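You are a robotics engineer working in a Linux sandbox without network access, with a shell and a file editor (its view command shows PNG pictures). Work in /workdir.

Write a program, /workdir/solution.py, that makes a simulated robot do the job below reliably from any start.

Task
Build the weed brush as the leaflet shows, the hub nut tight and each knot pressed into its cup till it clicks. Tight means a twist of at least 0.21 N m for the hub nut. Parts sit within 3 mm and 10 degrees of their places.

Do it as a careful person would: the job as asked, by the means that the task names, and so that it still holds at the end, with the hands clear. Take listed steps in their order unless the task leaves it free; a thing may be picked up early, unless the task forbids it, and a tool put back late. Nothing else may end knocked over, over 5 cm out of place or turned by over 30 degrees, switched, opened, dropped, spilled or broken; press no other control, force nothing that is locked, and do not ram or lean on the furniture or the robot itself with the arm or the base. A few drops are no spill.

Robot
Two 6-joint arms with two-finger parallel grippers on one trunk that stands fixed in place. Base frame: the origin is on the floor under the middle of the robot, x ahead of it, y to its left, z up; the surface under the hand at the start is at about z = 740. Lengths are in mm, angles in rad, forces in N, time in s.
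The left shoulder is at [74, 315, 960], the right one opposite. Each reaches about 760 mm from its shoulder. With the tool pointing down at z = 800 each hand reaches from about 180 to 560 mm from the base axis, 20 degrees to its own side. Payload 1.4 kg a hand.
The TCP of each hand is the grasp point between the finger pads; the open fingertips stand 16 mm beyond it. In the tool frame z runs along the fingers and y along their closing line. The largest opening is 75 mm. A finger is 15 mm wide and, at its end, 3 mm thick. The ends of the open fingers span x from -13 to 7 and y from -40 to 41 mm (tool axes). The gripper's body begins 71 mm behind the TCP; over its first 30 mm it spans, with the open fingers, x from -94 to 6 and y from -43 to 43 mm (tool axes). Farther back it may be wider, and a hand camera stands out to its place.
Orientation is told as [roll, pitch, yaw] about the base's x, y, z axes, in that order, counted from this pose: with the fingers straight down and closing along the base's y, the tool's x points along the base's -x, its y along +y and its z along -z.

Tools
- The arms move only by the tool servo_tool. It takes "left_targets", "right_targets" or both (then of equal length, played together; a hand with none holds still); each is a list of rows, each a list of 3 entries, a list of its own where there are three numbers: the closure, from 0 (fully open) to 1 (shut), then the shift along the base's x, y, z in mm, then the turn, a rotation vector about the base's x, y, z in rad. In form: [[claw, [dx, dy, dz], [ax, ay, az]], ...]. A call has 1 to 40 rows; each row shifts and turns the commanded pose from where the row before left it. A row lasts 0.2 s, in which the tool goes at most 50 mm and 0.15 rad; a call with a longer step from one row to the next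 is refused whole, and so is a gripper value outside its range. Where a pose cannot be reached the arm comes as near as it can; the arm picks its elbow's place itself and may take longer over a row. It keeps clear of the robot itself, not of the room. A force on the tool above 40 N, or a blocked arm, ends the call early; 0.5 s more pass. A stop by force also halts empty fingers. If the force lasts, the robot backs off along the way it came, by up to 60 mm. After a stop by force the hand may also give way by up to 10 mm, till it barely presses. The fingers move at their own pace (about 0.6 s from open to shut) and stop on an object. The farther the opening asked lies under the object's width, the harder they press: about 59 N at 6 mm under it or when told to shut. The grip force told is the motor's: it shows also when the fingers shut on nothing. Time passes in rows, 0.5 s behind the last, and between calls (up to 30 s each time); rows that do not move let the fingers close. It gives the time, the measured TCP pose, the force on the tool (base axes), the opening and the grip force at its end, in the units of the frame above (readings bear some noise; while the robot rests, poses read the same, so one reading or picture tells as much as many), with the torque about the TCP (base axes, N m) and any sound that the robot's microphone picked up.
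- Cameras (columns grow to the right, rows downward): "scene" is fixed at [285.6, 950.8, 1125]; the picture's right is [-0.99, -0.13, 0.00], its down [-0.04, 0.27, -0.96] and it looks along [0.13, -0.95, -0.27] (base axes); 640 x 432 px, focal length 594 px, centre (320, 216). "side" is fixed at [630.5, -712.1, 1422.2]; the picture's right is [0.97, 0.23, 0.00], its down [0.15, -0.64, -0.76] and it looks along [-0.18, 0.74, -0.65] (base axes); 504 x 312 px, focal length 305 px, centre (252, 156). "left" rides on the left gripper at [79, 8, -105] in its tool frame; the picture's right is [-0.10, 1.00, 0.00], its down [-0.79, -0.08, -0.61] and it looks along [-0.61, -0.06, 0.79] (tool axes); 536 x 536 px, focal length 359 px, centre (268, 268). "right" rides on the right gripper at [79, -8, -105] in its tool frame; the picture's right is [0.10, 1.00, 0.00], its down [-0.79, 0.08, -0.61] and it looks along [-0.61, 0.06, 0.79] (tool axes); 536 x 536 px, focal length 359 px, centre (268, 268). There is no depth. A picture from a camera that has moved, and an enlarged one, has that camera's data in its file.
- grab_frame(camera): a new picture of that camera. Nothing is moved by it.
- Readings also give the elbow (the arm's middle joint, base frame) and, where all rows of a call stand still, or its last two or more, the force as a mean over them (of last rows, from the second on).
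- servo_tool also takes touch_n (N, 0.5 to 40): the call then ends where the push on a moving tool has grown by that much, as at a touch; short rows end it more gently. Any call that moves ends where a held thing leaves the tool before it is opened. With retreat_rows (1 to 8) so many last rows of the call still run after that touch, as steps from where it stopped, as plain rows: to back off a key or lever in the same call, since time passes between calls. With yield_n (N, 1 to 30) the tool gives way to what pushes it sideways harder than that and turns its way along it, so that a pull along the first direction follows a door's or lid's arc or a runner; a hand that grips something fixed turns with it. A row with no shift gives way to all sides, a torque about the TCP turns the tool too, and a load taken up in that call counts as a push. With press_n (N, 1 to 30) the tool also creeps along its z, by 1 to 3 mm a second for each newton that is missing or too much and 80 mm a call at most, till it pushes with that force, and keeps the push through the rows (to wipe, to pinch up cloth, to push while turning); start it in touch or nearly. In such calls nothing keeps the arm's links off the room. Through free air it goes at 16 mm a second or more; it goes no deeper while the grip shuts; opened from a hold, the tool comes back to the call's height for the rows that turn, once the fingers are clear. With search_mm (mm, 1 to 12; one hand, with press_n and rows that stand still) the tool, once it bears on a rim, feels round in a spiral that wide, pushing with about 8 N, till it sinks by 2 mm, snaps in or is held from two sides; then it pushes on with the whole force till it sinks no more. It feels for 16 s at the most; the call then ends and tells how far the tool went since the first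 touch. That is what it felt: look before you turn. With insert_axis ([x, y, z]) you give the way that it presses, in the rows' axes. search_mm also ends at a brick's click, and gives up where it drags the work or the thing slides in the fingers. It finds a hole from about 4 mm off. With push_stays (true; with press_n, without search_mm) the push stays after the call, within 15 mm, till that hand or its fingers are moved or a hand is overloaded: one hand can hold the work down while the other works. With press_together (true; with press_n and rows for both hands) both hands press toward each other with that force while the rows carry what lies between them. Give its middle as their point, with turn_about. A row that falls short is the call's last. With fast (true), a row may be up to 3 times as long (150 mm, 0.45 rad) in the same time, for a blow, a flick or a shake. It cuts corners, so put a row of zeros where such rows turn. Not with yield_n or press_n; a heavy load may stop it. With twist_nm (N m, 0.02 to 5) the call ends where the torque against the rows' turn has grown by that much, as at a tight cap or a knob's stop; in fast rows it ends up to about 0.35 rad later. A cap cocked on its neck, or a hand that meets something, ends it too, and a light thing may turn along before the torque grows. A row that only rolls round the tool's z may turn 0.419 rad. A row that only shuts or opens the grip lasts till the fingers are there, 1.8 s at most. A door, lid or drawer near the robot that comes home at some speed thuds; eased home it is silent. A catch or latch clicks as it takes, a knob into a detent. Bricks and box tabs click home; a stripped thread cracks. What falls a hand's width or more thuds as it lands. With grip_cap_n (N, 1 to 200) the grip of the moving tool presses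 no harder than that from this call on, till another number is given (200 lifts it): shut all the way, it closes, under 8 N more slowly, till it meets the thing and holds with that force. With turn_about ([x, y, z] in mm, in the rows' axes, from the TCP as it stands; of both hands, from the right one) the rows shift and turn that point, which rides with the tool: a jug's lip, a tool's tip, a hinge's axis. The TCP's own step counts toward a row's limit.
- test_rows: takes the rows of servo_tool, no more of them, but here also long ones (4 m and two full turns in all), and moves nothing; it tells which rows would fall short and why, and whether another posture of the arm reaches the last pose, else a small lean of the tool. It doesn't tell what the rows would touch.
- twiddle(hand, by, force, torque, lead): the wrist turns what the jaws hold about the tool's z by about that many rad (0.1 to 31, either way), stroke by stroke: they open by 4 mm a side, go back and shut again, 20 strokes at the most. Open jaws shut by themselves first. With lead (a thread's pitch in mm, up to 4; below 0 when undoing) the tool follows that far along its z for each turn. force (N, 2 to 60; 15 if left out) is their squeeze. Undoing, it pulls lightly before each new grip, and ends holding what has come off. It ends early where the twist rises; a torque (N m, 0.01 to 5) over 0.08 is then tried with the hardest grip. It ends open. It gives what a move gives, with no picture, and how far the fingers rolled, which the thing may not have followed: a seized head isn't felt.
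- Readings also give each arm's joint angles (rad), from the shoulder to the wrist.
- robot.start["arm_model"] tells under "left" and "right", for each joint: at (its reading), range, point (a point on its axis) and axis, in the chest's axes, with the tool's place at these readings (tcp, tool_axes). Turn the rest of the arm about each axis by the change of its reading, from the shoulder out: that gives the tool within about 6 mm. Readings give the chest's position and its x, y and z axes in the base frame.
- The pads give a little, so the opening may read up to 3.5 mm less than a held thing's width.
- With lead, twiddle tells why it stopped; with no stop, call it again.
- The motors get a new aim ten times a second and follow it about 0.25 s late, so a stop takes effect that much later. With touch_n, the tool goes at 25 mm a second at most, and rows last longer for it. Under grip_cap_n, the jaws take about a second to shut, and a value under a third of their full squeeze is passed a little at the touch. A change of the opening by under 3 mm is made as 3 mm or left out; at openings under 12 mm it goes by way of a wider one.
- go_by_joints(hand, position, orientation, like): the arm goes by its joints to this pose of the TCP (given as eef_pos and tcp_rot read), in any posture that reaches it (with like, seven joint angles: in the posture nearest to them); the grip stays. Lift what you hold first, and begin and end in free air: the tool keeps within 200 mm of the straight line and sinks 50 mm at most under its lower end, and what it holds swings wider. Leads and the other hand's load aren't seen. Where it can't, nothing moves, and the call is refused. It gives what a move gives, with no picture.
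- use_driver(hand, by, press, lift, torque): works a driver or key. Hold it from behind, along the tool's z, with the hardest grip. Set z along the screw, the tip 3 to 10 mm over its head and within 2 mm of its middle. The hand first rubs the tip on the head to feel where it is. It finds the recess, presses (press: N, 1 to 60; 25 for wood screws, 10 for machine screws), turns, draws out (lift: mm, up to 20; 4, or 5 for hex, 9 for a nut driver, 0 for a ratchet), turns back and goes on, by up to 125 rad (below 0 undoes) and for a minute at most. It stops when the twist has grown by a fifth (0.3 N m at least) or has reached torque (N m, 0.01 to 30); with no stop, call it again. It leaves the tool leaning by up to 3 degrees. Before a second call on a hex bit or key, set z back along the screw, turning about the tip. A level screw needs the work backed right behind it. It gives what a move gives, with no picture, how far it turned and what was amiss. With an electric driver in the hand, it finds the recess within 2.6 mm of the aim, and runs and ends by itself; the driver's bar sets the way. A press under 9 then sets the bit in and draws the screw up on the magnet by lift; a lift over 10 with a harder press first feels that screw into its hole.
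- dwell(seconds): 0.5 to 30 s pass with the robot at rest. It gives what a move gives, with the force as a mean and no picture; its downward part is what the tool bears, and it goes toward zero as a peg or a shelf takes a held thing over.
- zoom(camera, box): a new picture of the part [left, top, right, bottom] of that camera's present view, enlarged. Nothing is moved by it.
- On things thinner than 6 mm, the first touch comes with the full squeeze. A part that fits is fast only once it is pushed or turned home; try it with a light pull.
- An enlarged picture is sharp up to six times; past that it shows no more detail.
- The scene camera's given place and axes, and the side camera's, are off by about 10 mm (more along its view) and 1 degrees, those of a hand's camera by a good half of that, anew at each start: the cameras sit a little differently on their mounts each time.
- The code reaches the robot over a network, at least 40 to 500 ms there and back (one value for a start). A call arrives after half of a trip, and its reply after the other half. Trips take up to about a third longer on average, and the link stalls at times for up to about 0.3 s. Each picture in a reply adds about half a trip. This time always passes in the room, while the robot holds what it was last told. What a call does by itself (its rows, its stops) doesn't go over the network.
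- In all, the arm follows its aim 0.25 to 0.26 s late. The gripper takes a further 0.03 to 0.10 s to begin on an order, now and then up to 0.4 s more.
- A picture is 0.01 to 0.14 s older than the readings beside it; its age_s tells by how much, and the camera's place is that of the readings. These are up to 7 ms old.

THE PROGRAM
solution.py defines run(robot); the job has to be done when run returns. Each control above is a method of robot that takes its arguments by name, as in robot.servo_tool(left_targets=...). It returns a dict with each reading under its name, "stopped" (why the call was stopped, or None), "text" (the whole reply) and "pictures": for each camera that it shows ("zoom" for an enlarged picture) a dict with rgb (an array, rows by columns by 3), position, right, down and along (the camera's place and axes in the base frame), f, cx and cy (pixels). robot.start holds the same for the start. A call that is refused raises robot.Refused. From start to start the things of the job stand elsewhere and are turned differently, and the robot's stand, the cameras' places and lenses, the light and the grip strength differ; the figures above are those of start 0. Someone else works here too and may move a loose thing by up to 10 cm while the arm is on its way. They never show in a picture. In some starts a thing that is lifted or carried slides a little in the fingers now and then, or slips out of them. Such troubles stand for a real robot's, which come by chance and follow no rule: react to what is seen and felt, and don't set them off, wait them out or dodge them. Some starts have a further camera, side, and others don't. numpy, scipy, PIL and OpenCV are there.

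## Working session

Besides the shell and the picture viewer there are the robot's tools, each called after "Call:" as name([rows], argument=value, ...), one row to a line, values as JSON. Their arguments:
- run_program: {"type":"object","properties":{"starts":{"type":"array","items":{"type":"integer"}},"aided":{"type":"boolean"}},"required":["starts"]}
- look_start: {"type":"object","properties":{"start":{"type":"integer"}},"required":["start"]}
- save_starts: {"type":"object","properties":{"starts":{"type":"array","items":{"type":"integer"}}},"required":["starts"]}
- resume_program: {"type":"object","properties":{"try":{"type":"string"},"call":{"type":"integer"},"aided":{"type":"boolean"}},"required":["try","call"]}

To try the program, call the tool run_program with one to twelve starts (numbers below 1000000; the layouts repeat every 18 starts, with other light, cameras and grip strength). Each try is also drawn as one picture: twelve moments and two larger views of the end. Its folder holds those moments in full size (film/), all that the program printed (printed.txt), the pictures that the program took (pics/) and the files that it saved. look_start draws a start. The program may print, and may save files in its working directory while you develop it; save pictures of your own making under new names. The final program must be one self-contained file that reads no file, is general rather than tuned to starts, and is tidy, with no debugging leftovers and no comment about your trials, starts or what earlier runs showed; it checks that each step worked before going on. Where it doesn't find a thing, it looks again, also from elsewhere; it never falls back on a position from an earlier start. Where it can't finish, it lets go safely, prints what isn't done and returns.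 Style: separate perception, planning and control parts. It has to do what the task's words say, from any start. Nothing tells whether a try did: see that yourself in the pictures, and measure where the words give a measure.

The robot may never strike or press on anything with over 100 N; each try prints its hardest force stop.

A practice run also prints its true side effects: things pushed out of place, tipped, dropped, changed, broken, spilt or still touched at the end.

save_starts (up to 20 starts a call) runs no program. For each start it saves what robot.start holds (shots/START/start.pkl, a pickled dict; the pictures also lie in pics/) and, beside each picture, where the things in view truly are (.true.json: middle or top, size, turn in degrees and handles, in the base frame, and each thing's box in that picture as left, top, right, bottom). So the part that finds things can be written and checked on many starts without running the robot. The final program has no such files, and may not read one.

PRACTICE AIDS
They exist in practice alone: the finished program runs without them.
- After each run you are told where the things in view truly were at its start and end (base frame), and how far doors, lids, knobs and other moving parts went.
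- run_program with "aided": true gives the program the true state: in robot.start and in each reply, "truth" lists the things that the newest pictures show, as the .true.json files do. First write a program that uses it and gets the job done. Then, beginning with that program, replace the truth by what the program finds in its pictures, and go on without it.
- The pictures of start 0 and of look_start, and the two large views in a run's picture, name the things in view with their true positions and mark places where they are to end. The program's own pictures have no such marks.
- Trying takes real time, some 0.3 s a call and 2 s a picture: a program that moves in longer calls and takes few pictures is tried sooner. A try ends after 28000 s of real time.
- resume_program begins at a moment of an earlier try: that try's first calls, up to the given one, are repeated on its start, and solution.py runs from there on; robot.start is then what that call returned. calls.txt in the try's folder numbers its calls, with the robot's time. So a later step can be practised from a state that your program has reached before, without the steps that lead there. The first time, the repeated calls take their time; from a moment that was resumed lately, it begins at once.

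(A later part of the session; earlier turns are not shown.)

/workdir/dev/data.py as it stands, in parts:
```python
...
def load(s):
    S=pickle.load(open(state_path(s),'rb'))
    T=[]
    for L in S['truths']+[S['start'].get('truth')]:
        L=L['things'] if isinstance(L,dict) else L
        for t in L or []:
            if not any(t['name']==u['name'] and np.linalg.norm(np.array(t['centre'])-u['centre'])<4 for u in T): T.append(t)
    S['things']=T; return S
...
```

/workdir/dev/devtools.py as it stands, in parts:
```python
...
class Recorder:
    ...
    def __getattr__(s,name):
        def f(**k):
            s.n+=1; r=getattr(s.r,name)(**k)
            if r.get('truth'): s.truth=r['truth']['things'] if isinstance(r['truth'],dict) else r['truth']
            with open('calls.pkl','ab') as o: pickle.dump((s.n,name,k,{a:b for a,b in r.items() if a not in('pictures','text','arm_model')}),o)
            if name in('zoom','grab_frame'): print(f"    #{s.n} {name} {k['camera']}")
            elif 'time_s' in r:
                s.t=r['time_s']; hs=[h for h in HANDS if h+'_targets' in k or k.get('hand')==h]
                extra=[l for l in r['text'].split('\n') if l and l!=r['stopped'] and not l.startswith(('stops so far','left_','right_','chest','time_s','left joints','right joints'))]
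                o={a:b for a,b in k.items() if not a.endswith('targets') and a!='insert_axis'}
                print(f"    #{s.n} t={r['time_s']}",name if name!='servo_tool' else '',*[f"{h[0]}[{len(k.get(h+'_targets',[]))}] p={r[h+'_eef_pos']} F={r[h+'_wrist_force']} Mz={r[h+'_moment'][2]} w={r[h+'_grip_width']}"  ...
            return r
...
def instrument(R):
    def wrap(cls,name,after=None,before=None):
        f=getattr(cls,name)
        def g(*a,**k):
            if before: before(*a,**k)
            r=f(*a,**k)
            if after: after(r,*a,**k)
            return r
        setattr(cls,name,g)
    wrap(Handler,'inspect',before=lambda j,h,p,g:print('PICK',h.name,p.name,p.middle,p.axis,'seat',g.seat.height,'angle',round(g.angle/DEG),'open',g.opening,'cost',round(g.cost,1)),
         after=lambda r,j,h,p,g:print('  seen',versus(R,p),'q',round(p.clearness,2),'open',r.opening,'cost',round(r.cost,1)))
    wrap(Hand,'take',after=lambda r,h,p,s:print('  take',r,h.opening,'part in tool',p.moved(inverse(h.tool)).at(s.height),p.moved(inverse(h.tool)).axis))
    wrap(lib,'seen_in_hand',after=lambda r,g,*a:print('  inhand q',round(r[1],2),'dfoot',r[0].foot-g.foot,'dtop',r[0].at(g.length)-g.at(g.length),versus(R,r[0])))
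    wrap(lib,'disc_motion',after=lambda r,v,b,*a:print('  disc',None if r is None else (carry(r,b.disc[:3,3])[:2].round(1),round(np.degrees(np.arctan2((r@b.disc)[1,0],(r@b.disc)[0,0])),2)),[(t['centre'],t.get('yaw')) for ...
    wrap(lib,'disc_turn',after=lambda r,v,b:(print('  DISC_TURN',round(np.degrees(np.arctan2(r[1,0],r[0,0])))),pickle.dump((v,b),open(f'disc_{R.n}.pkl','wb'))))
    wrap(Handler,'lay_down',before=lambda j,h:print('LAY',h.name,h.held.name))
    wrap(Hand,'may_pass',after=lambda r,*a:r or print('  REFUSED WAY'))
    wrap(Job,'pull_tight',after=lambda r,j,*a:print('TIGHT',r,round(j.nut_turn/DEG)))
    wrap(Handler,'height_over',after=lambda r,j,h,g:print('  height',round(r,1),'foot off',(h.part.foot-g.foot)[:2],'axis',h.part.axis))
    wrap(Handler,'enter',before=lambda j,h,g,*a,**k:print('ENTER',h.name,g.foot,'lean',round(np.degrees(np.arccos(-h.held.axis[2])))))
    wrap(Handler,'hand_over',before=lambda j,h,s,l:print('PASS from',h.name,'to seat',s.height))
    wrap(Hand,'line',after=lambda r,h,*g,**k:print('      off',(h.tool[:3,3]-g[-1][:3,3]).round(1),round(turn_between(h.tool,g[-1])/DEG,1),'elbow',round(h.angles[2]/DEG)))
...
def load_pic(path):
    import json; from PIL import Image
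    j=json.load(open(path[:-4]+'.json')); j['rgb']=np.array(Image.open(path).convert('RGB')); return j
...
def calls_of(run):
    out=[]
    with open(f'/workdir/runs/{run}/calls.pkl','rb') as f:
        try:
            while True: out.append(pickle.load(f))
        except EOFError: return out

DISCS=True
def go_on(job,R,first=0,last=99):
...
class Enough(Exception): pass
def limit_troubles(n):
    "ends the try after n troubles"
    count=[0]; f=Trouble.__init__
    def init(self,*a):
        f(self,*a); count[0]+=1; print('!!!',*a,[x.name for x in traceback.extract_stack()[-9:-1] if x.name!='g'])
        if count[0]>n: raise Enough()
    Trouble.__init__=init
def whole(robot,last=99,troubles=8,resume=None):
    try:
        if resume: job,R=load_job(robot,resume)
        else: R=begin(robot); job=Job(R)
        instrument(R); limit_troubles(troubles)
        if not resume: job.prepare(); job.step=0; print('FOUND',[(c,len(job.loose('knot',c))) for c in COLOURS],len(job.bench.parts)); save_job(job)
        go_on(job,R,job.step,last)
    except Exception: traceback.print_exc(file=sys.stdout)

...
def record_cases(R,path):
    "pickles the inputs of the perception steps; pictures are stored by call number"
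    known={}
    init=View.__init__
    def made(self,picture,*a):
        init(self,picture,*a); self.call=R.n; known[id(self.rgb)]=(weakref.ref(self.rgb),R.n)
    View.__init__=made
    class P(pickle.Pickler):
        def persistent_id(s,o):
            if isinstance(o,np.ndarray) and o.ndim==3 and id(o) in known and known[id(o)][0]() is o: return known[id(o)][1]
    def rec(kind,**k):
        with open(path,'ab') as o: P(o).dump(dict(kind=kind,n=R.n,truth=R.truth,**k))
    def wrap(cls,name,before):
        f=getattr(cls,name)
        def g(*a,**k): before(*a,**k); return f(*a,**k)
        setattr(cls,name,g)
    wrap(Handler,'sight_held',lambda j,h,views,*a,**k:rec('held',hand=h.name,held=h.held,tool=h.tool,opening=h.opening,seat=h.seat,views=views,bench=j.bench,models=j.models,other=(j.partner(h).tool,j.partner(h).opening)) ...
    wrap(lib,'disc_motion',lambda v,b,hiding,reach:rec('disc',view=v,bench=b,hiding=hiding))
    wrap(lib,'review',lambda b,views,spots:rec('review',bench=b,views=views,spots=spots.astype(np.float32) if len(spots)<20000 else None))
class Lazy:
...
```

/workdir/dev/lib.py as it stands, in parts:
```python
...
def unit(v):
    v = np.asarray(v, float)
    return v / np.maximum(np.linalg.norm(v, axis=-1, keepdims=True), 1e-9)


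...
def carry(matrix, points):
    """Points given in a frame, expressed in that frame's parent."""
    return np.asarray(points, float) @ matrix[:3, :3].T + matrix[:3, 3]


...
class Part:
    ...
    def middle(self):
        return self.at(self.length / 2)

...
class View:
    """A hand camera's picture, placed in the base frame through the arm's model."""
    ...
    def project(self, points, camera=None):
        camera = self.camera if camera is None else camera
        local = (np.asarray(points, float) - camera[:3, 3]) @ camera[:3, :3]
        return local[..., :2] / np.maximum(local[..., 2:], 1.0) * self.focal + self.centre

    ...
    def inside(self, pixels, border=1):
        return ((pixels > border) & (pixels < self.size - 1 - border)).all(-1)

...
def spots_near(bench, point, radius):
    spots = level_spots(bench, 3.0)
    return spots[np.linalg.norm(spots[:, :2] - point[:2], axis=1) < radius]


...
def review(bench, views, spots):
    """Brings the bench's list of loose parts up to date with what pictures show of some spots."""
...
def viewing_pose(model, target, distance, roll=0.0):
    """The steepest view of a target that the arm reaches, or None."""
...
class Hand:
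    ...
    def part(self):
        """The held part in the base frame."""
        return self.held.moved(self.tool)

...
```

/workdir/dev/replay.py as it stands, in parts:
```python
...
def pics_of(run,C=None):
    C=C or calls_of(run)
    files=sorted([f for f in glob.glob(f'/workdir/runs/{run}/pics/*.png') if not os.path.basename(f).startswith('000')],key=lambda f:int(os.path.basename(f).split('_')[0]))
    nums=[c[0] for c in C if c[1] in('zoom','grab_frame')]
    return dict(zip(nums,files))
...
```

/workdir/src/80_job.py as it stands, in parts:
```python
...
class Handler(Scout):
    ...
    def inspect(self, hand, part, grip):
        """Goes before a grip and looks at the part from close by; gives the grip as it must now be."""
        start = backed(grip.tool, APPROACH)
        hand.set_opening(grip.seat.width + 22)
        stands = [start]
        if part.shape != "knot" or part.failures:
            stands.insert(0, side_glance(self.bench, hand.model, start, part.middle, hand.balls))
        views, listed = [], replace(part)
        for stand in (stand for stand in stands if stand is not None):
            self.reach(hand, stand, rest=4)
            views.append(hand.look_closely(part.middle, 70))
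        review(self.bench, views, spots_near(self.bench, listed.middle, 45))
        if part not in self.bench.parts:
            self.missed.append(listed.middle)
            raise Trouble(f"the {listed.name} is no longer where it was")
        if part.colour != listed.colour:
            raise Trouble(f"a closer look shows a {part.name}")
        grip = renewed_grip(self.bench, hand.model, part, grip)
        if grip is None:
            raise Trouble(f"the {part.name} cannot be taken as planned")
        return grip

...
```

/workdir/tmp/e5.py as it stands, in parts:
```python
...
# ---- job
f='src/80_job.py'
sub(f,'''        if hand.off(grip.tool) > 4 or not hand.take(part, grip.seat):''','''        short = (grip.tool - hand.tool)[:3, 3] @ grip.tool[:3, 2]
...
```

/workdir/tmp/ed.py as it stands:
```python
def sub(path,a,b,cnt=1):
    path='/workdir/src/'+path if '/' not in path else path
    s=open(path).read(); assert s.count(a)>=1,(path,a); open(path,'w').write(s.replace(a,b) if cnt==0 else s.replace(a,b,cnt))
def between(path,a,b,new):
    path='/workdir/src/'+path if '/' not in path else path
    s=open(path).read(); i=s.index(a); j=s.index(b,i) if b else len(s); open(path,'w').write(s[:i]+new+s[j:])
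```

```bash
cd /workdir; cat src/45_grips.py src/40_plan.py
```

```text
# ---- the hand as a solid -------------------------------------------------------------

def finger_points():
    """Points on a finger's two faces, with y counted from its pad."""
    levels, back, inner, outer = [-70, -48, -14, 16], [-94, -56, -28, -5], [2, 2, 0.7, 0], [24, 23, 8.5, 3]
    points = []
    for z in (16, 11, 5, -2, -10, -19, -28, -38, -48, -59, -70):
        start = np.interp(z, levels, back)
        for x in np.linspace(start, 6, int(np.clip(2.6 - start / 11, 3, 6))):
            points += [[x, np.interp(z, levels, face), z] for face in (inner, outer)]
    return np.array(points)


FINGER_POINTS = finger_points()
TIP_CORNERS = np.array(list(itertools.product((-5.0, 6.0), (0.0, 3.0), [FINGER_TIP])))
# Balls (x, y, z, radius) that fill the gripper's body, its motor and the camera's bar.
BODY_BALLS = np.array([[x, y, -86, 20] for x in np.linspace(-81, -7, 4) for y in (-30, 0, 30)]
                      + [[-44, 0, z, 35] for z in (-115, -140)] + [[x, 0, -123, 12] for x in (0, 20, 40, 60)])


def paired(points, opening):
    """Points of one finger, on both fingers at an opening."""
    points = points + [0, opening / 2, 0]
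    return np.r_[points, points * [1, -1, 1]]


def hand_balls(model, opening):
    """The hand in its tool frame, as balls."""
    fingers = paired(FINGER_POINTS, opening)
    camera = carry(model.told_mount, list(itertools.product((-6, 6), (-6, 6), (-14, -26))))
    return np.r_[np.c_[fingers, np.zeros(len(fingers))], BODY_BALLS, np.c_[camera, np.full(8, 10.0)]]


def part_balls(part):
    points = np.r_[part.surface(), [part.foot]]
    return np.c_[points, np.zeros(len(points))]


def arm_balls(model, tools):
    """The forearm and the wrist at tool poses, as balls."""
    elbow, wrist, flange = model.linkage.joints_at(model.linkage.solve(tools))
    centres = np.stack([elbow + share * (wrist - elbow) for share in (0.25, 0.5, 0.75, 1)] + [flange], -2)
    return np.concatenate([centres, np.full(centres.shape[:-1] + (1,), 38.0)], -1)


def limb_balls(model, tools, balls):
    return np.concatenate([placed(tools, balls), arm_balls(model, tools)], -2)


def gap_between(first, second):
    """The least distance between two sets of balls."""
    return (cdist(first[:, :3], second[:, :3]) - first[:, 3:] - second[:, 3]).min()


def gaps_to(bench, balls, but=(), floor=True):
    """For sets of balls: the least distance to what is fixed, to loose parts and to the surroundings; up to 25 mm."""
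    centres, radii = balls[..., :3], balls[..., 3]
    fixed, loose = np.full((2,) + radii.shape, 25.0)
    low = centres[..., 2] - radii < BOARD_Z + 100
    if low.any():
        points, spare = centres[low], radii[low]
        standing = [part for part in bench.parts if part.fitted]
        fixed[low] = np.minimum(bench.support(points) if floor else bench.fixture(points),
                                bench.others(points, [part for part in standing if part not in but], 75)) - spare
        loose[low] = bench.others(points, [part for part in bench.parts if part not in [*but, *standing]], 75) - spare
    return [np.minimum(gap.min(-1), 25) for gap in (fixed, loose, bench.surroundings(centres) - radii - 4)]


def room(bench, balls, but=(), floor=True):
    """For sets of balls: the least distance to what does not give way, and to what does."""
    fixed, loose, around = gaps_to(bench, balls, but, floor)
    return np.minimum(fixed, around), loose


def backed(tools, distance):
    """Tool poses drawn back along the fingers."""
    return shifted(tools, -distance * tools[..., :3, 2])


# ---- grips ---------------------------------------------------------------------------

@dataclass(frozen=True)
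class Seat:
    """A place to hold a part by: its height over the foot, its width, and the spot on the pads that meets it."""
    height: float
    width: float
    pad: tuple


FERRULE = Seat(11.5, 14.0, (-1, 0, 9.5))
HEAD = Seat(52.0, 24.5, (0, 0, 7))
HUB_RIM = Seat(8.5, 44.0, (0, 0, 10))
NUT_HEAD = Seat(15.0, 30.0, (0, 0, 10))
LEANS = np.arange(5, 51, 5) * DEG
# The angles of grips on a knot that leave its other end free for the other hand.
SIDE_ON = {FERRULE: np.r_[np.arange(-160, -64, 5), np.arange(85, 161, 5)] * DEG,
           HEAD: np.r_[np.arange(-100, -29, 5), np.arange(50, 131, 5)] * DEG}
APPROACH = 65.0


@dataclass
class Grip:
    """A way for a hand to take a part. The angle is that between the part's axis and the way back along the fingers."""
    hand: str
    seat: Seat
    angle: float
    tool: np.ndarray
    opening: float
    cost: float
    onward: callable = None    # the cost of what follows the grip, for tool poses and their angles


def grip_poses(part, seat, spins, angles):
    """Tool poses with the pads on a seat, spun about the part's axis and leant from it."""
    rotation = np.column_stack([*across(part.axis), part.axis]) @ leaning(spins, angles)
    return pose(rotation, part.at(seat.height) - rotation @ seat.pad)


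def shortfall(value, wanted):
    return np.maximum(wanted - value, 0)


def posture_cost(model, tools):
    """How awkward tool poses are for an arm; infinite out of reach."""
    angles = model.rough_angles(tools)
    slack = model.linkage.slack(angles) / DEG
    cost = 0.02 * shortfall(slack, 10) ** 2 + (angles[..., 4] / (45 * DEG)) ** 2 + 0.4 * (angles[..., 5] / (90 * DEG)) ** 2
    return np.where(slack > 1.5, cost + (shortfall(angles[..., 2], 62 * DEG) / (12 * DEG)) ** 2, np.inf)


def crowding_cost(fixed, loose):
    """How tight a place is; infinite where the hand would hit something."""
    cost = 0.25 * shortfall(fixed, 5) ** 2 + 0.12 * shortfall(loose, 5) ** 2
    return np.where((fixed > 0.3) & (loose > -4), cost, np.inf)


def lifted_clear(bench, tools, seat, opening):
    """How far tool poses must rise for the fingertips to clear the ground, shut, and nearly to clear it, open."""
    gaps = [bench.ground(placed(tools, np.c_[paired(TIP_CORNERS, width), np.zeros(8)])[..., :3]).min(-1) - wanted
            for width, wanted in ((seat.width, 0.8), (opening, -1.2))]
    return shortfall(np.minimum(*gaps), 0)


def bite(tools, part, seat):
    """How far the fingertips reach past a part's axis."""
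    across_part = unit(np.cross(tools[:, :3, 1], part.axis))
    across_part *= np.sign((across_part * tools[:, :3, 2]).sum(1, keepdims=True))
    corners = placed(tools, np.c_[TIP_CORNERS, np.zeros(4)])[..., :3] - part.at(seat.height)
    return np.einsum("tcx,tx->tc", corners, across_part).max(1)


# Ways to straddle a part: the gaps to its two sides, and how much higher than usual.
STRADDLES = [(6, 6, 0), (4, 4, 0), (5, 5, 2.5), (2, 5, 0), (5, 2, 0), (2.5, 2.5, 0), (5, 5, 4.5), (2, 5, 2.5), (5, 2, 2.5),
             (0, 5, 0), (5, 0, 0), (0, 5, 2.5), (5, 0, 2.5)]


def ways_to_pick(bench, model, part, seat, angles, onward=None, near=None):
    """A hand's grips on a resting part, the best first. near is a tool pose to keep to."""
    spins, angles = (grid.ravel() for grid in np.meshgrid(np.arange(0, 360, 5) * DEG, angles))
    tools = grip_poses(part, seat, spins, angles)
    cost = posture_cost(model, tools) + np.where(tools[:, 2, 2] < -0.4, 4 * tools[:, 2, 1] ** 2, np.inf)
    cost += sum(12.0 * (turn_between(tools, tool) < 30 * DEG) for tool in part.tried)
    if near is not None:
        turned = turn_between(tools, near) / DEG
        cost += np.where(turned < 33, (turned / 12) ** 2, np.inf)
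    keep = np.isfinite(cost)
    tools, angles, cost = tools[keep], angles[keep], cost[keep]
    if onward and len(tools):
        cost = cost + onward(tools, angles)
    keep = np.argsort(cost)[:min(np.isfinite(cost).sum(), 400)]
    tools, angles, cost = tools[keep], angles[keep], cost[keep]
    lying, closing = abs(part.axis[2]) < 0.7, tools[:, :3, 1]
    upward = (UP - closing[:, 2:] * closing) / (1 - closing[:, 2:] ** 2)
    grips = []
    for first, second, higher in STRADDLES:
        opening = seat.width + first + second
        tried = shifted(tools, (first - second) / 2 * closing)
        rise = lifted_clear(bench, tried, seat, opening) + higher
        tried = shifted(tried, rise[:, None] * upward)
        depth = bite(tried, part, seat) if lying else 7 - rise
        base = cost + 0.12 * (6 - min(first, second)) ** 2 + np.where(depth > 2, 0.35 * shortfall(depth, 6) ** 2, np.inf)
        keep = np.flatnonzero(base < min([grip.cost for grip in grips], default=np.inf))
        balls = hand_balls(model, opening)
        rough = base[keep] + crowding_cost(*room(bench, placed(tried[keep], balls), [part], floor=False))
        for index in keep[np.argsort(rough)[:min(np.isfinite(rough).sum(), 8)]]:
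            total = base[index] + approach_cost(bench, model, part, tried[index], balls)
            if np.isfinite(total):
                grips.append(Grip(model.hand, seat, angles[index], tried[index], opening, float(total), onward))
    return sorted(grips, key=lambda grip: grip.cost)


def renewed_grip(bench, model, part, grip):
    """The best grip near a planned one on a part that has been seen anew, or None."""
    return next(iter(ways_to_pick(bench, model, part, grip.seat, [grip.angle], grip.onward, grip.tool)), None)


def approach_cost(bench, model, part, tool, balls):
    """How tight the hand's way to a grip is; infinite if it is barred."""
    way = np.array([backed(tool, distance) for distance in (0, 4, 9, 18, 30, 45, APPROACH)] + [shifted(tool, 16 * UP)])
    limb = limb_balls(model, way, balls)
    fixed, loose = room(bench, limb, [part], floor=False)
    body = room(bench, limb[0, 2 * len(FINGER_POINTS):], [part])[0]
    return crowding_cost(min(fixed.min(), body), loose.min()) if np.isfinite(posture_cost(model, way).max()) else np.inf


def placing_costs(bench, model, tools, width, rise, spare=0.0):
    """The cost of setting a part down at tool poses, from so far above, and of letting go; spare is added to the gaps."""
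    cost = posture_cost(model, tools) + 0.5 * posture_cost(model, shifted(tools, rise * UP))
    keep = np.isfinite(cost)
    if keep.any():
        way = np.stack([tools[keep], backed(tools[keep], 25)])
        fixed, loose = room(bench, placed(way, hand_balls(model, width + 10)))
        cost[keep] += crowding_cost(fixed.min(0) + spare, loose.min(0) + spare - 2)
    return cost


def lean_costs(bench, model, goal, seat):
    """For each of the leans, the cost of setting a part down at its goal with that grip."""
    spins, angles = np.meshgrid(np.arange(0, 360, 5) * DEG, LEANS)
    costs = placing_costs(bench, model, grip_poses(goal, seat, spins, angles), seat.width, 25)
    return costs.min(1) + ((LEANS - 15 * DEG) / (25 * DEG)) ** 2


def by_lean(costs):
    """The onward cost of grips from a table of the leans' costs."""
    return lambda _, angles: costs[np.searchsorted(LEANS, angles)]


def aligning(held, goal, spins):
    """Tool poses that bring a part, given in the tool frame, to its goal, spun about the axis."""
    frames = [np.column_stack([first, np.cross(part.axis, first), part.axis]) for part in (goal, held)
              for first in [across(part.axis)[0] if held.corner is None else unit(part.corner)]]
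    rotation = frames[0] @ about(2, spins) @ frames[1].T
    return pose(rotation, goal.foot - rotation @ held.foot)


def fitting_spins(held):
    return np.arange(0, 360, 3 if held.corner is None else 60) * DEG


def best_placing(bench, model, held, goal, width, rise, near=None):
    """The best tool pose for setting a held part down at its goal, or None. near is a pose to keep to."""
    tools = aligning(held, goal, fitting_spins(held))
    for spare in (0.0, 3.0)[near is not None:]:
        costs = placing_costs(bench, model, tools, width, rise, spare)
        if near is not None:
            costs += (turn_between(tools, near) / (3 * DEG)) ** 2
        if np.isfinite(costs.min()):
            return tools[costs.argmin()]
    return None


def between_pads(part, seat):
    """A part's pose in the tool frame after the pads have centred it and turned it into their plane."""
    axis = unit(part.axis * [1, 0, 1])
    corner = None if part.corner is None else unit(part.corner - axis * (part.corner @ axis))
    return replace(part, foot=part.at(seat.height) * [1, 0, 1] - seat.height * axis, axis=axis, corner=corner)


# ---- which knot goes where, by which hands --------------------------------------------

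def other_hand(name):
    return HANDS[name == HANDS[0]]


@dataclass
class Errand:
    """A knot's way to a cup: the grip that picks it, then the seats by which the hands take it from each other in turn."""
    knot: Part
    cup: int
    grip: Grip
    passes: tuple
    leans: np.ndarray    # the costs of the leans for the last hand
    cost: float


def seated_knot(bench, cup):
    return Part("knot", carry(bench.disc, CUPS[cup]) - CUP_DEPTH * UP, UP)


def errands_for(bench, models, knot, cup, leans, picks):
    """The ways to bring one knot to one cup; picks keeps the grips that do not depend on the cup."""
    for name, model in models.items():
        own, other = leans[name], leans[other_hand(name)]
        if knot.axis[2] > 0.5 and np.isfinite(own.min()):
            grips = ways_to_pick(bench, model, knot, HEAD, LEANS, by_lean(own))
            if grips:
                yield Errand(knot, cup, grips[0], (), own, grips[0].cost)
                continue
        for seat, passes, last in ((FERRULE, (HEAD,), other), (HEAD, (FERRULE, HEAD), own)):
            if np.isfinite(last.min()):
                if (knot, name, seat) not in picks:
                    picks[knot, name, seat] = ways_to_pick(bench, model, knot, seat, pick_angles(knot, seat), end_on_cost)
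                for grip in picks[knot, name, seat][:1]:
                    yield Errand(knot, cup, grip, passes, last, grip.cost + last.min() + 2.5 * len(passes) - 1.5)


def end_on_cost(_, angles):
    """How awkward it is to pass on a knot that points away from the hand."""
    return (shortfall(125 * DEG, abs(angles)) / (18 * DEG)) ** 2


def pick_angles(knot, seat):
    return LEANS if seat is HEAD and knot.axis[2] > 0.8 else SIDE_ON[seat]


def in_the_way(bench, cup):
    """The loose parts that stand in a cup or lie over it."""
    column = seated_knot(bench, cup).at(np.linspace(12, 80, 8))
    return [part for part in bench.parts if not part.fitted and part.distance(column).min() < 10]


def ranked_cups(bench, models, cups):
    """Cups with each hand's costs of the leans there, the hardest cup first."""
    ranks = [(cup, {name: lean_costs(bench, model, seated_knot(bench, cup), HEAD) for name, model in models.items()})
             for cup in cups]
    return sorted(ranks, key=lambda rank: -sum(min(costs.min(), 12) for costs in rank[1].values()))


def next_errand(bench, models, knots, cups):
    """The best errand to the hardest of some cups that can be served, or None."""
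    picks, best = {}, None
    for cup, leans in ranked_cups(bench, models, cups):
        for knot in (knot for knot in knots if in_the_way(bench, cup) in ([], [knot])):
            for errand in errands_for(bench, models, knot, cup, leans, picks):
                errand.cost += 3 * knot.failures - 8 * (np.linalg.norm(knot.middle - bench.disc[:3, 3]) < DISC_RADIUS)
                if best is None or errand.cost < best.cost:
                    best = errand
        if best:
            return best
    return None


def onward_errand(bench, models, name, held, seat, cups, regrip):
    """The rest of an errand for a knot that a hand holds by a seat, or None; regrip rules out the present grip."""
    for cup, leans in ranked_cups(bench, models, [cup for cup in cups if not in_the_way(bench, cup)]):
        tool = best_placing(bench, models[name], held, seated_knot(bench, cup), seat.width, 25)
        if seat is HEAD and not regrip and tool is not None:
            return Errand(held, cup, None, (), leans[name], 0.0)
        passes, last = ((FERRULE, HEAD), leans[name]) if seat is HEAD else ((HEAD,), leans[other_hand(name)])
        if np.isfinite(last.min()):
            return Errand(held, cup, None, passes, last, last.min())
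    return None

# ======================================================================================
# Planning: where to look from, how to grip, and what is in the way
# ======================================================================================

def rest_pose(model):
    """Where an empty hand waits, clear of the work and of the other hand."""
    heading = SIDE[model.hand] * 25 * DEG
    place = model.linkage.base + [240 * np.cos(heading), 240 * np.sin(heading), 20]
    return pose(leaning(heading), place)


def waiting_pose(bench, model):
    """Where a hand waits with a part in it: low over its end of the board."""
    spot = carry(bench.board, [0, SIDE[model.hand] * 290, 150])
    tools = pose(leaning(model.heading_to(spot), np.arange(-10, 60, 5) * DEG), spot)
    costs = posture_cost(model, tools)
    return tools[costs.argmin()] if np.isfinite(costs.min()) else rest_pose(model)


def aimed_pose(model, target, distance, lean=0.0, roll=0.0, tip=0.0, sight=(-0.28, 0.0, 0.96)):
    """A tool pose that has a target at a distance from the camera, along a line of sight (tool axes)."""
    place = target
    for _ in range(6):
        rotation = leaning(model.heading_to(place), lean, roll, tip)
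        tool = pose(rotation, target - rotation @ (distance * unit(sight) + model.mount[:3, 3]))
        place = tool[:3, 3] - rotation @ model.linkage.hand
    return tool


def calibration_poses(model, middle):
    """Varied views of the disc, the far ones first."""
    side = SIDE[model.hand]
    wishes = [(400, 12, 0, 0), (340, 15, 50, -12), (310, 20, 95, -20), (320, 25, 40, 15),
              (300, 32, 0, 0), (300, 25, -45, -12), (320, 20, -95, 15), (250, 15, -15, 0)]
    poses = []
    for distance, lean, roll, tip in wishes:
        for extra in range(0, 30, 3):
            tool = aimed_pose(model, middle, distance, (lean + extra) * DEG, side * roll * DEG, side * tip * DEG)
            tool[2, 3] = max(tool[2, 3], BOARD_Z + 130)
            if model.slack(tool) > 8 * DEG:
                poses.append(tool)
                break
    return poses


def viewing_pose(model, target, distance, roll=0.0):
    """The steepest view of a target that the arm reaches, or None."""
    for lean in range(-15, 55, 3):
        tool = aimed_pose(model, target, distance, lean * DEG, roll)
        if model.slack(tool) > 6 * DEG:
            return tool
    return None


def survey_spots(hand, board, offset=(0, 0)):
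    """Overlapping spots on a hand's half of the board, in the order of one sweep."""
    rows = [(-175, (350, 215, 70)), (-50, (100, 240, 380)), (75, (350, 215, 75))]
    return [carry(board, [x + offset[0], SIDE[hand] * (y + offset[1]), -CUP_TOP]) for x, columns in rows for y in columns]


def side_glance(bench, model, tool, point, balls):
    """A tool pose that sees a point from another side than a given one does, or None."""
    for step in (22, -22, 14, -14):
        for axis in (0, 1):
            aside = nudged(backed(tool, 25), np.r_[step * DEG * tool[:3, axis], 0, 0, 0], point)
            if model.slack(aside) > 4 * DEG and min(room(bench, limb_balls(model, aside, balls))) > 15:
                return aside
    return None
```

```bash
cd /workdir; cat src/50_moves.py
```

```text
# ---- from hand to hand ---------------------------------------------------------------

@dataclass
class Handover:
    giver: np.ndarray    # tool pose
    grip: Grip           # the taker's


def sphere_points(count):
    """Directions spread evenly over a sphere."""
    z = np.linspace(-1, 1, count + 2)[1:-1]
    return ring(np.arange(count) * 137.508)[0] * np.sqrt(1 - z ** 2)[:, None] + z[:, None] * UP


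def meeting_cost(taker, giver_balls, held, tool, opening):
    """How near two hands come, and how much the giver hides the knot; all is given in the giver's tool frame."""
    balls = hand_balls(taker, opening)
    gap = min(gap_between(placed(shifted(backed(tool, taking), giving * UP), balls), giver_balls)
              for taking, giving in ((0, 0), (25, 0), (APPROACH, 0), (0, 20), (0, 50)))
    eye = carry(backed(tool, APPROACH), taker.told_mount[:3, 3])
    sight = eye + np.linspace(0, 0.85, 12)[:, None] * (held.middle - eye)
    hiding = shortfall(gap_between(np.c_[sight, np.zeros(12)], giver_balls), 12)
    return 0.02 * shortfall(gap, 20) ** 2 + 0.02 * hiding ** 2 + shortfall(tool[2, 2], 0) if gap > 8 else np.inf


def handovers(bench, giver, taker, held, width, seat, angles, angle_costs):
    """Where one hand may present a knot and how the other may take it by a seat, the best ways first."""
    count, opening = 24, seat.width + 20
    spins = np.arange(count) * 2 * np.pi / count
    giver_balls = hand_balls(giver, width + 12)
    takings = [(grip_poses(held, seat, spin, angles[index]), angles[index], angle_costs[index])
               for index in np.flatnonzero(np.isfinite(angle_costs)) for spin in spins]
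    costs = np.array([cost + meeting_cost(taker, giver_balls, held, tool, opening) for tool, _, cost in takings])
    best_spins = np.argsort(costs.reshape(-1, count), axis=1)[:, [0, 2, 5, 9]]
    chosen = [index for index in (best_spins + np.arange(0, len(costs), count)[:, None]).ravel() if np.isfinite(costs[index])]
    if not chosen:
        return
    turns = np.concatenate([aligning(held, Part("knot", -axis * held.length / 2, axis), spins) for axis in sphere_points(110)])
    spots = np.array(list(itertools.product((-140, -90, -40, 10), (-75, 0, 75), [135 - CUP_TOP])))
    places, aside = carry(bench.board, spots), (shortfall(spots[:, 0], -30) / 55) ** 2
    presented = np.concatenate([shifted(turns, place) for place in places])
    own = posture_cost(giver, presented) + np.repeat(aside, len(turns)) + 2 * shortfall(-presented[:, 2, 2], 0.3)
    few = np.argsort(own)[:min(np.isfinite(own).sum(), 2000)]
    taken = presented[few][:, None] @ np.array([takings[index][0] for index in chosen])
    total = own[few, None] + costs[chosen] + posture_cost(taker, taken) + 2 * shortfall(-taken[..., 2, 2], 0.3)
    offered = set()
    for row, column in zip(*np.unravel_index(np.argsort(total, None)[:min(np.isfinite(total).sum(), 1500)], total.shape)):
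        if column in offered:
            continue
        giving, taking = presented[few[row]], taken[row, column]
        ways = [np.array([tool, backed(tool, APPROACH)]) for tool in (giving, taking)]
        limbs = [limb_balls(model, way, hand_balls(model, opening)) for model, way in zip((giver, taker), ways)]
        arms = [arm_balls(giver, giving), arm_balls(taker, taking)]
        if (min(np.min(room(bench, limb)) for limb in limbs) > 12
                and all(model.slack(way).min() > 6 * DEG for model, way in zip((giver, taker), ways))
                and min(gap_between(arm, limb) for arm, others in zip(arms, limbs[::-1]) for limb in others) > 38):
            offered.add(column)
            yield Handover(giving, Grip(taker.hand, seat, takings[chosen[column]][1], taking, opening, total[row, column]))


# ---- through the air -----------------------------------------------------------------

def curve(corners, count):
    """A Bezier curve of joint angles."""
    share = np.linspace(0, 1, count)[:, None]
    points = [np.tile(corner, (count, 1)) for corner in corners]
    while len(points) > 1:
        points = [(1 - share) * a + share * b for a, b in zip(points, points[1:])]
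    return points[0]


def ways_out(model, angles):
    """Joint readings toward which a route may first leave a pose, from the least to the most roundabout."""
    tool = model.true_tool(angles)
    shoulder, elbow = -np.eye(6)[1] * DEG, np.eye(6)[2] * DEG
    ways = [model.angles_for(aside) if model.slack(aside) > 0 else angles + lift * shoulder
            for aside, lift in ((shifted(tool, 55 * UP), 8), (shifted(tool, 110 * UP), 16), (shifted(backed(tool, 70), 50 * UP), 20))]
    return ways + [angles + 26 * shoulder, angles + 35 * shoulder + 22 * elbow]


def detours(model, start, end):
    """Corners for curves between two sets of joint readings: first the usual ones, then some by chance."""
    outs, ins, home = ways_out(model, start), ways_out(model, end), model.angles_for(rest_pose(model))
    yield []
    for first, last, count, middle in ((0, 0, 1, 0), (1, 1, 1, 0), (1, 1, 2, 0), (2, 2, 2, 0), (1, 2, 2, 0), (2, 1, 2, 0),
                                       (3, 3, 2, 0), (1, 1, 3, 0), (4, 4, 2, 0), (1, 1, 3, 2), (2, 2, 2, 3), (4, 4, 2, 3)):
        yield [outs[first]] * count + [home] * middle + [ins[last]] * count
    random = np.random.default_rng(0)
    for _ in range(100):
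        yield [random.choice(ways + [angles]) + random.normal(0, 12 * DEG, 6) for ways, angles in ((outs, start), (ins, end))
               for _ in range(2)]


def plan_route(bench, model, start, goal, balls, obstacle):
    """Joint readings on a clear way from those at the start to a tool pose, or None. obstacle is the other arm."""
    end = model.angles_for(goal)
    best, best_margin = None, -np.inf
    for count, detour in enumerate(detours(model, start, end)):
        path = curve([start] + detour + [end], 48)
        limbs = limb_balls(model, model.true_tool(path), balls)
        gaps = np.array([*gaps_to(bench, limbs), [gap_between(limb[::2], obstacle) - 10 for limb in limbs]])
        gone = np.r_[0, np.cumsum(np.linalg.norm(np.diff(limbs[..., :3], axis=0), axis=2).min(1))]
        wanted = np.minimum(np.minimum(gaps[:, :1] + 0.15 * gone, gaps[:, -1:] + 0.15 * (gone[-1] - gone)) - 2, 16)
        margin, slack = (gaps - wanted).min(), model.linkage.slack(path)
        if (margin > best_margin and (gaps > np.minimum(wanted, 6) - 2).all()
                and slack.min() > min(slack[0], slack[-1], DEG) - DEG):
            best, best_margin = path, margin
        if best_margin > (0 if count < 12 else -8):
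            break
    return best


def ways_back(bench, model, tool, balls, obstacle):
    """Poses to which a hand can draw back in a straight line, the best first."""
    back = -tool[:3, 2]
    steps = [length * unit(direction + aside) for length in (45, 25) for direction in (back, back + UP, UP)
             for aside in (np.zeros(3), *(0.5 * ring(np.arange(0, 360, 90))[0]))]
    ways = shifted(np.tile(tool, (len(steps), 6, 1, 1)), np.array(steps)[:, None] * np.linspace(0, 1, 6)[:, None])
    limbs = limb_balls(model, ways, balls)
    gaps = np.array([*gaps_to(bench, limbs), [[gap_between(limb[::2], obstacle) for limb in way] for way in limbs],
                     150 * model.slack(ways)])
    gaps = np.minimum(gaps, 15)
    score = gaps[..., -1].sum(0) + 4 * (gaps - np.minimum(gaps[..., :1], 3)).min(-1).clip(max=0).sum(0)
    return ways[np.argsort(-score - 3 * unit(steps) @ back), -1]


# ---- the hub and the nut ---------------------------------------------------------------

def seated_hub(bench):
    return Part("hub", bench.disc[:3, 3] - HUB_DEPTH * UP, UP, corner=bench.disc[:3, 0])


def nut_at(bench, height):
    """The nut on the spindle, at a height over its seat."""
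    return Part("nut", seated_hub(bench).at(15 + height), UP)


def plan_carry(bench, models, part, goal, seat):
    """The best grip by which one hand can take a part and set it down at its goal, or None."""
    def by_hexagon(model, tools, angles):
        goals = np.array([aligning(part.moved(inverse(tool)), goal, fitting_spins(part)) for tool in tools])
        return placing_costs(bench, model, goals, seat.width, 40).min(1) + ((angles - 15 * DEG) / (25 * DEG)) ** 2

    grips = []
    for model in models.values():
        onward = by_lean(lean_costs(bench, model, goal, seat)) if part.corner is None else functools.partial(by_hexagon, model)
        grips += ways_to_pick(bench, model, part, seat, LEANS, onward)
    return min(grips, key=lambda grip: grip.cost, default=None)


def plan_shift(bench, models, part, seat):
    """The best grip by which a hand can take an upright part at all, or None."""
    grips = [grip for model in models.values() for grip in ways_to_pick(bench, model, part, seat, np.r_[-LEANS[4::-1], LEANS])]
    return min(grips, key=lambda grip: grip.cost, default=None)


def longest_stroke(bench, model, tools):
    """The longest run of usable poses among some that go once round the nut, clockwise."""
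    angles = model.rough_angles(tools)
    usable = np.isfinite(placing_costs(bench, model, tools, NUT_HEAD.width + 6, 5)) & (model.slack(tools) > 6 * DEG)
    usable &= (angles[:, 2] > 45 * DEG) & (abs(angles[:, 4]) < 50 * DEG)
    order = np.roll(np.arange(len(tools)), -usable.argmin())
    runs = [list(run) for good, run in itertools.groupby(order, usable.__getitem__) if good]
    return tools[max(runs, key=len, default=[])]


STROKE_STEP = 3 * DEG
CLOCKWISE = -STROKE_STEP * np.arange(120)


def plan_strokes(bench, models):
    """The hand that turns the nut farthest in one stroke, and its poses along that stroke at the nut's seat."""
    strokes = [(name, longest_stroke(bench, model, grip_poses(nut_at(bench, 0), NUT_HEAD, CLOCKWISE, lean)), lean)
               for name, model in models.items() for lean in LEANS[:9]]
    return max(strokes, key=lambda stroke: len(stroke[1]) - 0.4 * stroke[2] / DEG)[:2]


def places_to_lay(bench, part):
    """Resting poses on the bare board that are free for a part that has to be put down, the roomiest first."""
    spots = level_spots(bench, 20.0)
    spots = spots[(bench.level(spots + 34 * ring(np.arange(0, 360, 30))[0][:, None]) == BOARD_Z).all(0)]
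    axes = np.r_[ring(np.arange(0, 360, 45))[0], [UP]] if part.shape == "knot" else UP[None]
    feet, axes = np.repeat(spots, len(axes), axis=0), np.tile(axes, (len(spots), 1))
    feet, axes = settled(bench, part.shape, feet - axes * part.length / 2, axes)
    places = [replace(part, foot=foot, axis=axis, corner=None) for foot, axis in zip(feet, axes)]
    spare = np.array([bench.others(place.at(np.linspace(0, part.length, 4)), reach=45).min() for place in places])
    return [places[index] for index in np.argsort(-spare, kind="stable") if spare[index] > 30]


def plan_laying(bench, model, held, width):
    """The best tool pose for putting a held part down on a free spot, or None; a knot had better lie, far from the edge."""
    held = replace(held, corner=None)
    best, least = None, np.inf
    for count, place in enumerate(places_to_lay(bench, held)):
        risk = 0.002 * count + 0.03 * shortfall(bench.on_board(place.middle)[0], -60)
        if held.shape == "knot":
            risk *= 1 + 4 * place.axis[2]
            risk += 6 * place.axis[2]
        if risk < least:
            tools = shifted(aligning(held, place, fitting_spins(held)[::2]), 2 * UP)
            costs = placing_costs(bench, model, tools, width, 35) + risk
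            if costs.min() < least:
                best, least = tools[costs.argmin()], costs.min()
    return best


def watching_pose(bench, model, point, limb, other_eye, tried):
    """A pose from which a hand sees a point past the other arm, and from another side than that arm's camera; or None.

    tried are poses not to be used again.
    """
    best, least = None, np.inf
    for roll, distance, lean, tip in itertools.product((0, 50, -50), (290, 350), range(5, 50, 10), (0, 14, -14, 28, -28)):
        if roll and best is not None:
            break
        tool = aimed_pose(model, point, distance, lean * DEG, roll * DEG, tip * DEG)
        sight = unit(carry(tool, model.mount[:3, 3]) - point)
        line = point + np.outer(np.arange(20, 220, 10), sight)
        free = min(bench.others(line).min(), gap_between(np.c_[line, np.zeros(len(line))], limb))
        own = limb_balls(model, tool, hand_balls(model, FULL_OPENING))
        gap = min(gap_between(own, limb), 2 * min(room(bench, own)) + 20)
        cost = (0.3 * posture_cost(model, tool) + 8 * (unit(sight[:2]) @ unit((other_eye - point)[:2])) ** 2
                + ((sight[2] - 0.7) / 0.2) ** 2 + 0.04 * shortfall(free, 14) ** 2 + 0.002 * shortfall(gap, 70) ** 2)
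        if gap > 35 and cost < least and all(turn_between(tool, other) > 18 * DEG for other in tried):
            best, least = tool, cost
    return best
```

```bash
cd /workdir; cat > tmp/e1.py <<'E'
import sys; sys.path.insert(0,'tmp')
from ed import *
sub('src/80_job.py','''        stands = [start]
        if part.shape != "knot" or part.failures:
''','''        stands = [start]
        if unit(carry(start, hand.model.mount[:3, 3]) - part.middle)[2] < 0.5:
            stands.insert(0, viewing_pose(hand.model, part.middle, 280))
        elif part.shape != "knot" or part.failures:
''')
sub('dev/devtools.py',"""    wrap(lib,'disc_turn',after=lambda r,v,b:(print('  DISC_TURN',round(np.degrees(np.arctan2(r[1,0],r[0,0])))),pickle.dump((v,b),open(f'disc_{R.n}.pkl','wb'))))
""","""    wrap(lib,'disc_turn',after=lambda r,v,b:print('  DISC_TURN',round(np.degrees(np.arctan2(r[1,0],r[0,0])))))
    wrap(lib,'cups_shift',after=lambda r,v,*a:print('  cups',v.model.hand,r[0].round(1),'q',round(float(r[1]),2)))
""")
sub('dev/devtools.py',"""    wrap(lib,'disc_motion',lambda v,b,hiding,reach:rec('disc',view=v,bench=b,hiding=hiding))
""","""    wrap(lib,'disc_turn',lambda v,b:rec('disc',view=v,bench=b))
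    wrap(lib,'cups_shift',lambda v,b,point,hiding,reach:rec('cups',view=v,bench=b,point=point,hiding=hiding,reach=reach))
""")
sub('dev/devtools.py',"if a not in('pictures','text','arm_model')","if a not in('pictures','arm_model','truth')")
sub('dev/devtools.py',"DISCS=True","DISCS=False")
sub('dev/devtools.py',"        instrument(R); limit_troubles(troubles)\n","        instrument(R); record_cases(R,'cases.pkl'); limit_troubles(troubles)\n")
E
python3 tmp/e1.py; python3 build.py; grep -n "truth" dev/replay.py tmp/stat.py dev/draw.py | head; cat dev/replay.py; cat tmp/dryall.sh; df -h /workdir | tail -1; du -sh runs/032_start88 runs
```

```text
dev/replay.py:13:        s.C={c[0]:c for c in calls_of(run)}; s.pics=pics_of(run,list(s.C.values())); s.n=n; s.until=until; s.truth=None; s.t=0
dev/replay.py:27:            if r.get('truth'): s.truth=r['truth']['things'] if isinstance(r['truth'],dict) else r['truth']
dev/draw.py:24:    L=[t for t in c['truth'] or [] if t['name'].endswith(p.shape)]
"offline replay of a recorded try: replay(run, job_number, until) runs the code on the recorded replies"
from devtools import *
import re
class Done(Exception): pass
def pics_of(run,C=None):
    C=C or calls_of(run)
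    files=sorted([f for f in glob.glob(f'/workdir/runs/{run}/pics/*.png') if not os.path.basename(f).startswith('000')],key=lambda f:int(os.path.basename(f).split('_')[0]))
    nums=[c[0] for c in C if c[1] in('zoom','grab_frame')]
    return dict(zip(nums,files))
class Replay:
    class Refused(Exception): pass
    def __init__(s,run,n,until=1e9):
        s.C={c[0]:c for c in calls_of(run)}; s.pics=pics_of(run,list(s.C.values())); s.n=n; s.until=until; s.truth=None; s.t=0
        s.text={}; last=0; s.refused=set()
        for l in open(f'/workdir/runs/{run}/out.txt'):
            m=re.match(r'\s+#(\d+) ',l)
            if m: last=int(m[1]); s.text[last]=l
            elif 'REFUSED WAY' in l: last+=1; s.refused.add(last)
    def __getattr__(s,name):
        if name.startswith('__'): raise AttributeError
        def f(**k):
            s.n+=1
            if s.n>s.until: raise Done()
            n,nm,kk,r=s.C[s.n]; r=dict(r)
            assert nm==name,(s.n,nm,name)
            r.setdefault('text','short' if n in s.refused else s.text.get(n,''))
            if r.get('truth'): s.truth=r['truth']['things'] if isinstance(r['truth'],dict) else r['truth']
            if n in s.pics: r['pictures']={('zoom' if nm=='zoom' else k['camera']):load_pic(s.pics[n])}
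            return r
        return f
def job_at(run,n,until=1e9):
    "the saved job at or before call n, with a replaying robot"
    nums=[int(f.split('_')[-1][:-4]) for f in glob.glob(f'/workdir/runs/{run}/job_*.pkl')]
    k=max(x for x in nums if x<=n); job=pickle.load(open(f'/workdir/runs/{run}/job_{k}.pkl','rb')); job.rig.robot=Replay(run,k,until)
    return job
def state_at(run,n,where=None):
    "replays up to and including call n; gives the job and the frames' locals at the next call (or at the first Trouble after n)"
    job=job_at(run,n-1,n); R=job.rig.robot; out={}
    init=Trouble.__init__
    def spy(self,*a):
        init(self,*a)
        if R.n>=n: grab(sys._getframe(1)); raise Done()
    def grab(f):
        while f: out.setdefault(f.f_code.co_name,dict(f.f_locals)); f=f.f_back
    Trouble.__init__=spy; so=sys.stdout; sys.stdout=open(os.devnull,'w')
    try:
        steps=job.steps()
        for k in range(job.step,len(steps)): job.persist(steps[k][1])
    except Done:
        if not out:
            tb=sys.exc_info()[2]
            while tb.tb_next: tb=tb.tb_next
            grab(tb.tb_frame)
    finally: Trouble.__init__=init; sys.stdout=so
    return job,out
#!/bin/bash
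cd /workdir; ./py tmp/dry.py 18 19 20 21 22 23 24 25 26 > tmp/dry1.txt 2>&1 & ./py tmp/dry.py 27 28 29 30 31 32 33 34 35 > tmp/dry2.txt 2>&1; wait; cat tmp/dry1.txt tmp/dry2.txt | cut -c1-300
/dev/vda        252G  5.9G   76G   8% /
170M	runs/032_start88
3.9G	runs
```

```bash
cd /workdir; python3 - <<'E'
import sys; sys.path.insert(0,'tmp')
from ed import *
sub('dev/devtools.py',"if a not in('pictures','arm_model','truth')","if a not in('pictures','arm_model')")
E
sed -n 1,110p src/20_view.py; cat > tmp/t1.py <<'E'
import sys; sys.path.insert(0,'/workdir/dev')
from devtools import *
job=pickle.load(open(sorted(glob.glob('runs/032_start88/job_*.pkl'),key=lambda f:int(f.split('_')[-1][:-4]))[0],'rb'))
for p in job.bench.parts:
    if p.middle[0]>720:
        for n,m in job.models.items():
            t=viewing_pose(m,p.middle,280)
            if t is not None: print(p.name,p.middle,n,'elev',np.degrees(np.arcsin(unit(carry(t,m.mount[:3,3])-p.middle)[2])))
E
./py tmp/t1.py
```

```text
# ======================================================================================
# Perception: pictures, calibration on the fingers and the disc, and the parts
# ======================================================================================

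class View:
    """A hand camera's picture, placed in the base frame through the arm's model."""

    def __init__(self, picture, model, opening):
        self.rgb = picture["rgb"]
        self.focal = picture["f"]
        self.centre = np.array([picture["cx"], picture["cy"]]) - 0.5
        self.size = np.array(self.rgb.shape[1::-1])
        self.model, self.opening = model, opening
        self.angles = model.angles_at(told_camera(picture) @ inverse(model.told_mount))
        self.place()

    def place(self, camera=None):
        self.camera = self.model.true_tool(self.angles) @ self.model.mount if camera is None else camera
        self.tool = self.camera @ inverse(self.model.mount)
        self.eye = self.camera[:3, 3]

    def project(self, points, camera=None):
        camera = self.camera if camera is None else camera
        local = (np.asarray(points, float) - camera[:3, 3]) @ camera[:3, :3]
        return local[..., :2] / np.maximum(local[..., 2:], 1.0) * self.focal + self.centre

    def rays(self, pixels):
        flat = (np.asarray(pixels, float) - self.centre) / self.focal
        return unit(np.concatenate([flat, np.ones(flat.shape[:-1] + (1,))], -1) @ self.camera[:3, :3].T)

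    def scale_at(self, point):
        """Pixels per mm at a point."""
        return self.focal / max((point - self.eye) @ self.camera[:3, 2], 1.0)

    def inside(self, pixels, border=1):
        return ((pixels > border) & (pixels < self.size - 1 - border)).all(-1)

    def logs(self, blur=0.0):
        """Logarithms of the colours, in which light and shade are mere offsets."""
        image = np.log(self.rgb.astype(np.float32) + 15)
        return cv2.GaussianBlur(image, (0, 0), blur) if blur else image

    def cover(self, bodies):
        """Mask of the pixels that convex bodies, each given by its corners, cover."""
        mask = np.zeros(self.rgb.shape[:2], np.uint8)
        for corners in bodies:
            if ((corners - self.eye) @ self.camera[:3, 2]).min() > 5:
                outline = cv2.convexHull(np.clip(self.project(corners), -3e4, 3e4).astype(np.int32))
                cv2.fillConvexPoly(mask, outline, 1)
        return mask

    def own_hand(self, margin=1.0):
        """Mask of the pixels that this camera's own gripper covers."""
        return self.cover(gripper_bodies(self.tool, self.opening, margin))


def gripper_bodies(tool, opening, margin):
    """A gripper's body and fingers, each by its corners."""
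    bodies = [np.array([[x, y, z] for x in (-96, 8) for y in (-50, 50) for z in (-66, -100)], float)]
    for sign, piece in itertools.product((1, -1), FINGER_PIECES):
        grown = piece + margin * np.sign(piece - piece.mean(0))
        bodies.append((grown + [0, opening / 2, 0]) * [1, sign, 1])
    return [carry(tool, body) for body in bodies]


def sample(image, pixels):
    """An image's values at sub-pixel places of any array shape."""
    flat = np.asarray(pixels, np.float32).reshape(-1, 2)
    count = len(flat)
    flat = np.resize(flat, (-(-count // 1024), 1024, 2)) if count > 1024 else flat[None]
    values = cv2.remap(image, flat[..., 0], flat[..., 1], cv2.INTER_LINEAR, borderMode=cv2.BORDER_REPLICATE)
    return values.reshape((-1,) + image.shape[2:])[:count].reshape(np.shape(pixels)[:-1] + image.shape[2:])


def level_grid(centre, half, step):
    """Points of a level square: rows go along y, columns along x."""
    ticks = np.arange(-half, half + step / 2, step)
    x, y = np.meshgrid(ticks, ticks)
    return np.stack([x, y, 0 * x], -1) + centre


def peaks(score, spacing, floor):
    """(row, column) of the local maxima over a floor, the best first."""
    found = np.argwhere((score == ndimage.maximum_filter(score, spacing)) & (score > floor))
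    return found[np.argsort(-score[tuple(found.T)])]


def parabola_peak(values, index):
    """Sub-sample place of the maximum at an inner index of a 1-D array."""
    before, at, after = values[index - 1:index + 2]
    return index + 0.5 * (before - after) / min(before - 2 * at + after, -1e-9)


# ---- the camera's mount, from the fingers' outline -----------------------------------

# A finger in the tool frame, with y counted from its pad.
FINGER_PIECES = [
    np.array([[6, 0, 16], [6, 3, 16], [-5, 0, 16], [-5, 3, 16],
              [6, 1, -14], [6, 8.5, -14], [-28, 0.5, -14], [-28, 8, -14]], float),
    np.array([[6, 1, -14], [6, 8.5, -14], [-28, 0.5, -14], [-28, 8, -14],
              [6, 3, -48], [6, 23, -48], [-56, 1, -48], [-56, 16, -48]], float),
    np.array([[6, 3, -48], [6, 23, -48], [-56, 1, -48], [-56, 16, -48],
              [6, 3, -70], [6, 24, -70], [-94, 1, -70], [-94, 24, -70]], float)]
FINGER_OUTLINE = np.array([[6, 21, -45.4], [6, 7.9, -13.9], [5.8, 2.6, 14.6], [5.2, 0.3, 15.9],
                           [-4.7, 0, 15.1], [-42, 1.2, -31]])
FINGER_SAMPLES = (14, 12, 4, 6, 14)
GRIP_POINT = np.array([5.5, 0.0, 15.5])


black knot [ 794.62 -310.39  758.75] right elev 34.739795291688054
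black knot [ 773.85 -149.72  758.75] right elev 34.73979529168806
```

```bash
cd /workdir; cat > tmp/t1.py <<'E'
import sys; sys.path.insert(0,'/workdir/dev')
from devtools import *
from replay import pics_of
run='032_start88'
files=sorted(glob.glob(f'runs/{run}/job_*.pkl'),key=lambda f:int(f.split('_')[-1][:-4]))
job=pickle.load(open(files[0],'rb')); n0=int(files[0].split('_')[-1][:-4])
C={c[0]:c for c in calls_of(run)}; pics=pics_of(run)
def view(n):
    h=C[n][2]['camera']; k=n
    while h+'_grip_width' not in C[k][3]: k-=1
    return View(load_pic(pics[n]),job.models[h],C[k][3][h+'_grip_width'])
p=min(job.bench.parts,key=lambda p:np.linalg.norm(p.middle-[773,-150,758]))
print(p.middle,p.axis,[ (t['centre']) for t in C[1043][3].get('truth',{}).get('things',[]) if t['centre'][0]>740] if isinstance(C[1043][3].get('truth'),dict) else None)
close=view(1043)
far=[(n,view(n)) for n in pics if n<=n0 and C[n][1]=='zoom']
far=[(n,v) for n,v in far if v.inside(v.project(p.middle),30)]
def go(views):
    b=copy.deepcopy(job.bench); q=b.parts[job.bench.parts.index(p)]
    review(b,views,spots_near(b,q.middle,45)); return q.middle,q.axis,round(q.clearness,2),q in b.parts
print('close',go([close]))
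for n,v in far:
    print(n,'elev',round(np.degrees(np.arcsin(unit(v.eye-p.middle)[2]))),'alone',go([v]),'with',go([v,close]))
E
./py tmp/t1.py
```

```text
[ 773.85 -149.72  758.75] [-0.92 -0.37  0.09] None
close (array([ 782.44, -146.78,  758.75]), array([-0.93, -0.35,  0.09]), 0.51, True)
62 elev 33 alone (array([ 773.85, -149.72,  758.75]), array([-0.92, -0.37,  0.09]), 0.83, True) with (array([ 782.44, -146.78,  758.75]), array([-0.93, -0.35,  0.09]), 0.51, True)
66 elev 35 alone (array([ 773.85, -149.72,  758.75]), array([-0.92, -0.37,  0.09]), 0.83, True) with (array([ 776.53, -147.2 ,  758.75]), array([-0.91, -0.41,  0.09]), 0.45, True)
68 elev 35 alone (array([ 773.32, -148.7 ,  758.75]), array([-0.93, -0.37,  0.09]), 0.8, True) with (array([ 773.66, -149.01,  758.75]), array([-0.92, -0.38,  0.09]), 0.62, True)
74 elev 33 alone (array([ 773.97, -147.03,  758.75]), array([-0.92, -0.37,  0.09]), 0.93, True) with (array([ 774.34, -147.24,  758.75]), array([-0.92, -0.38,  0.09]), 0.69, True)
```

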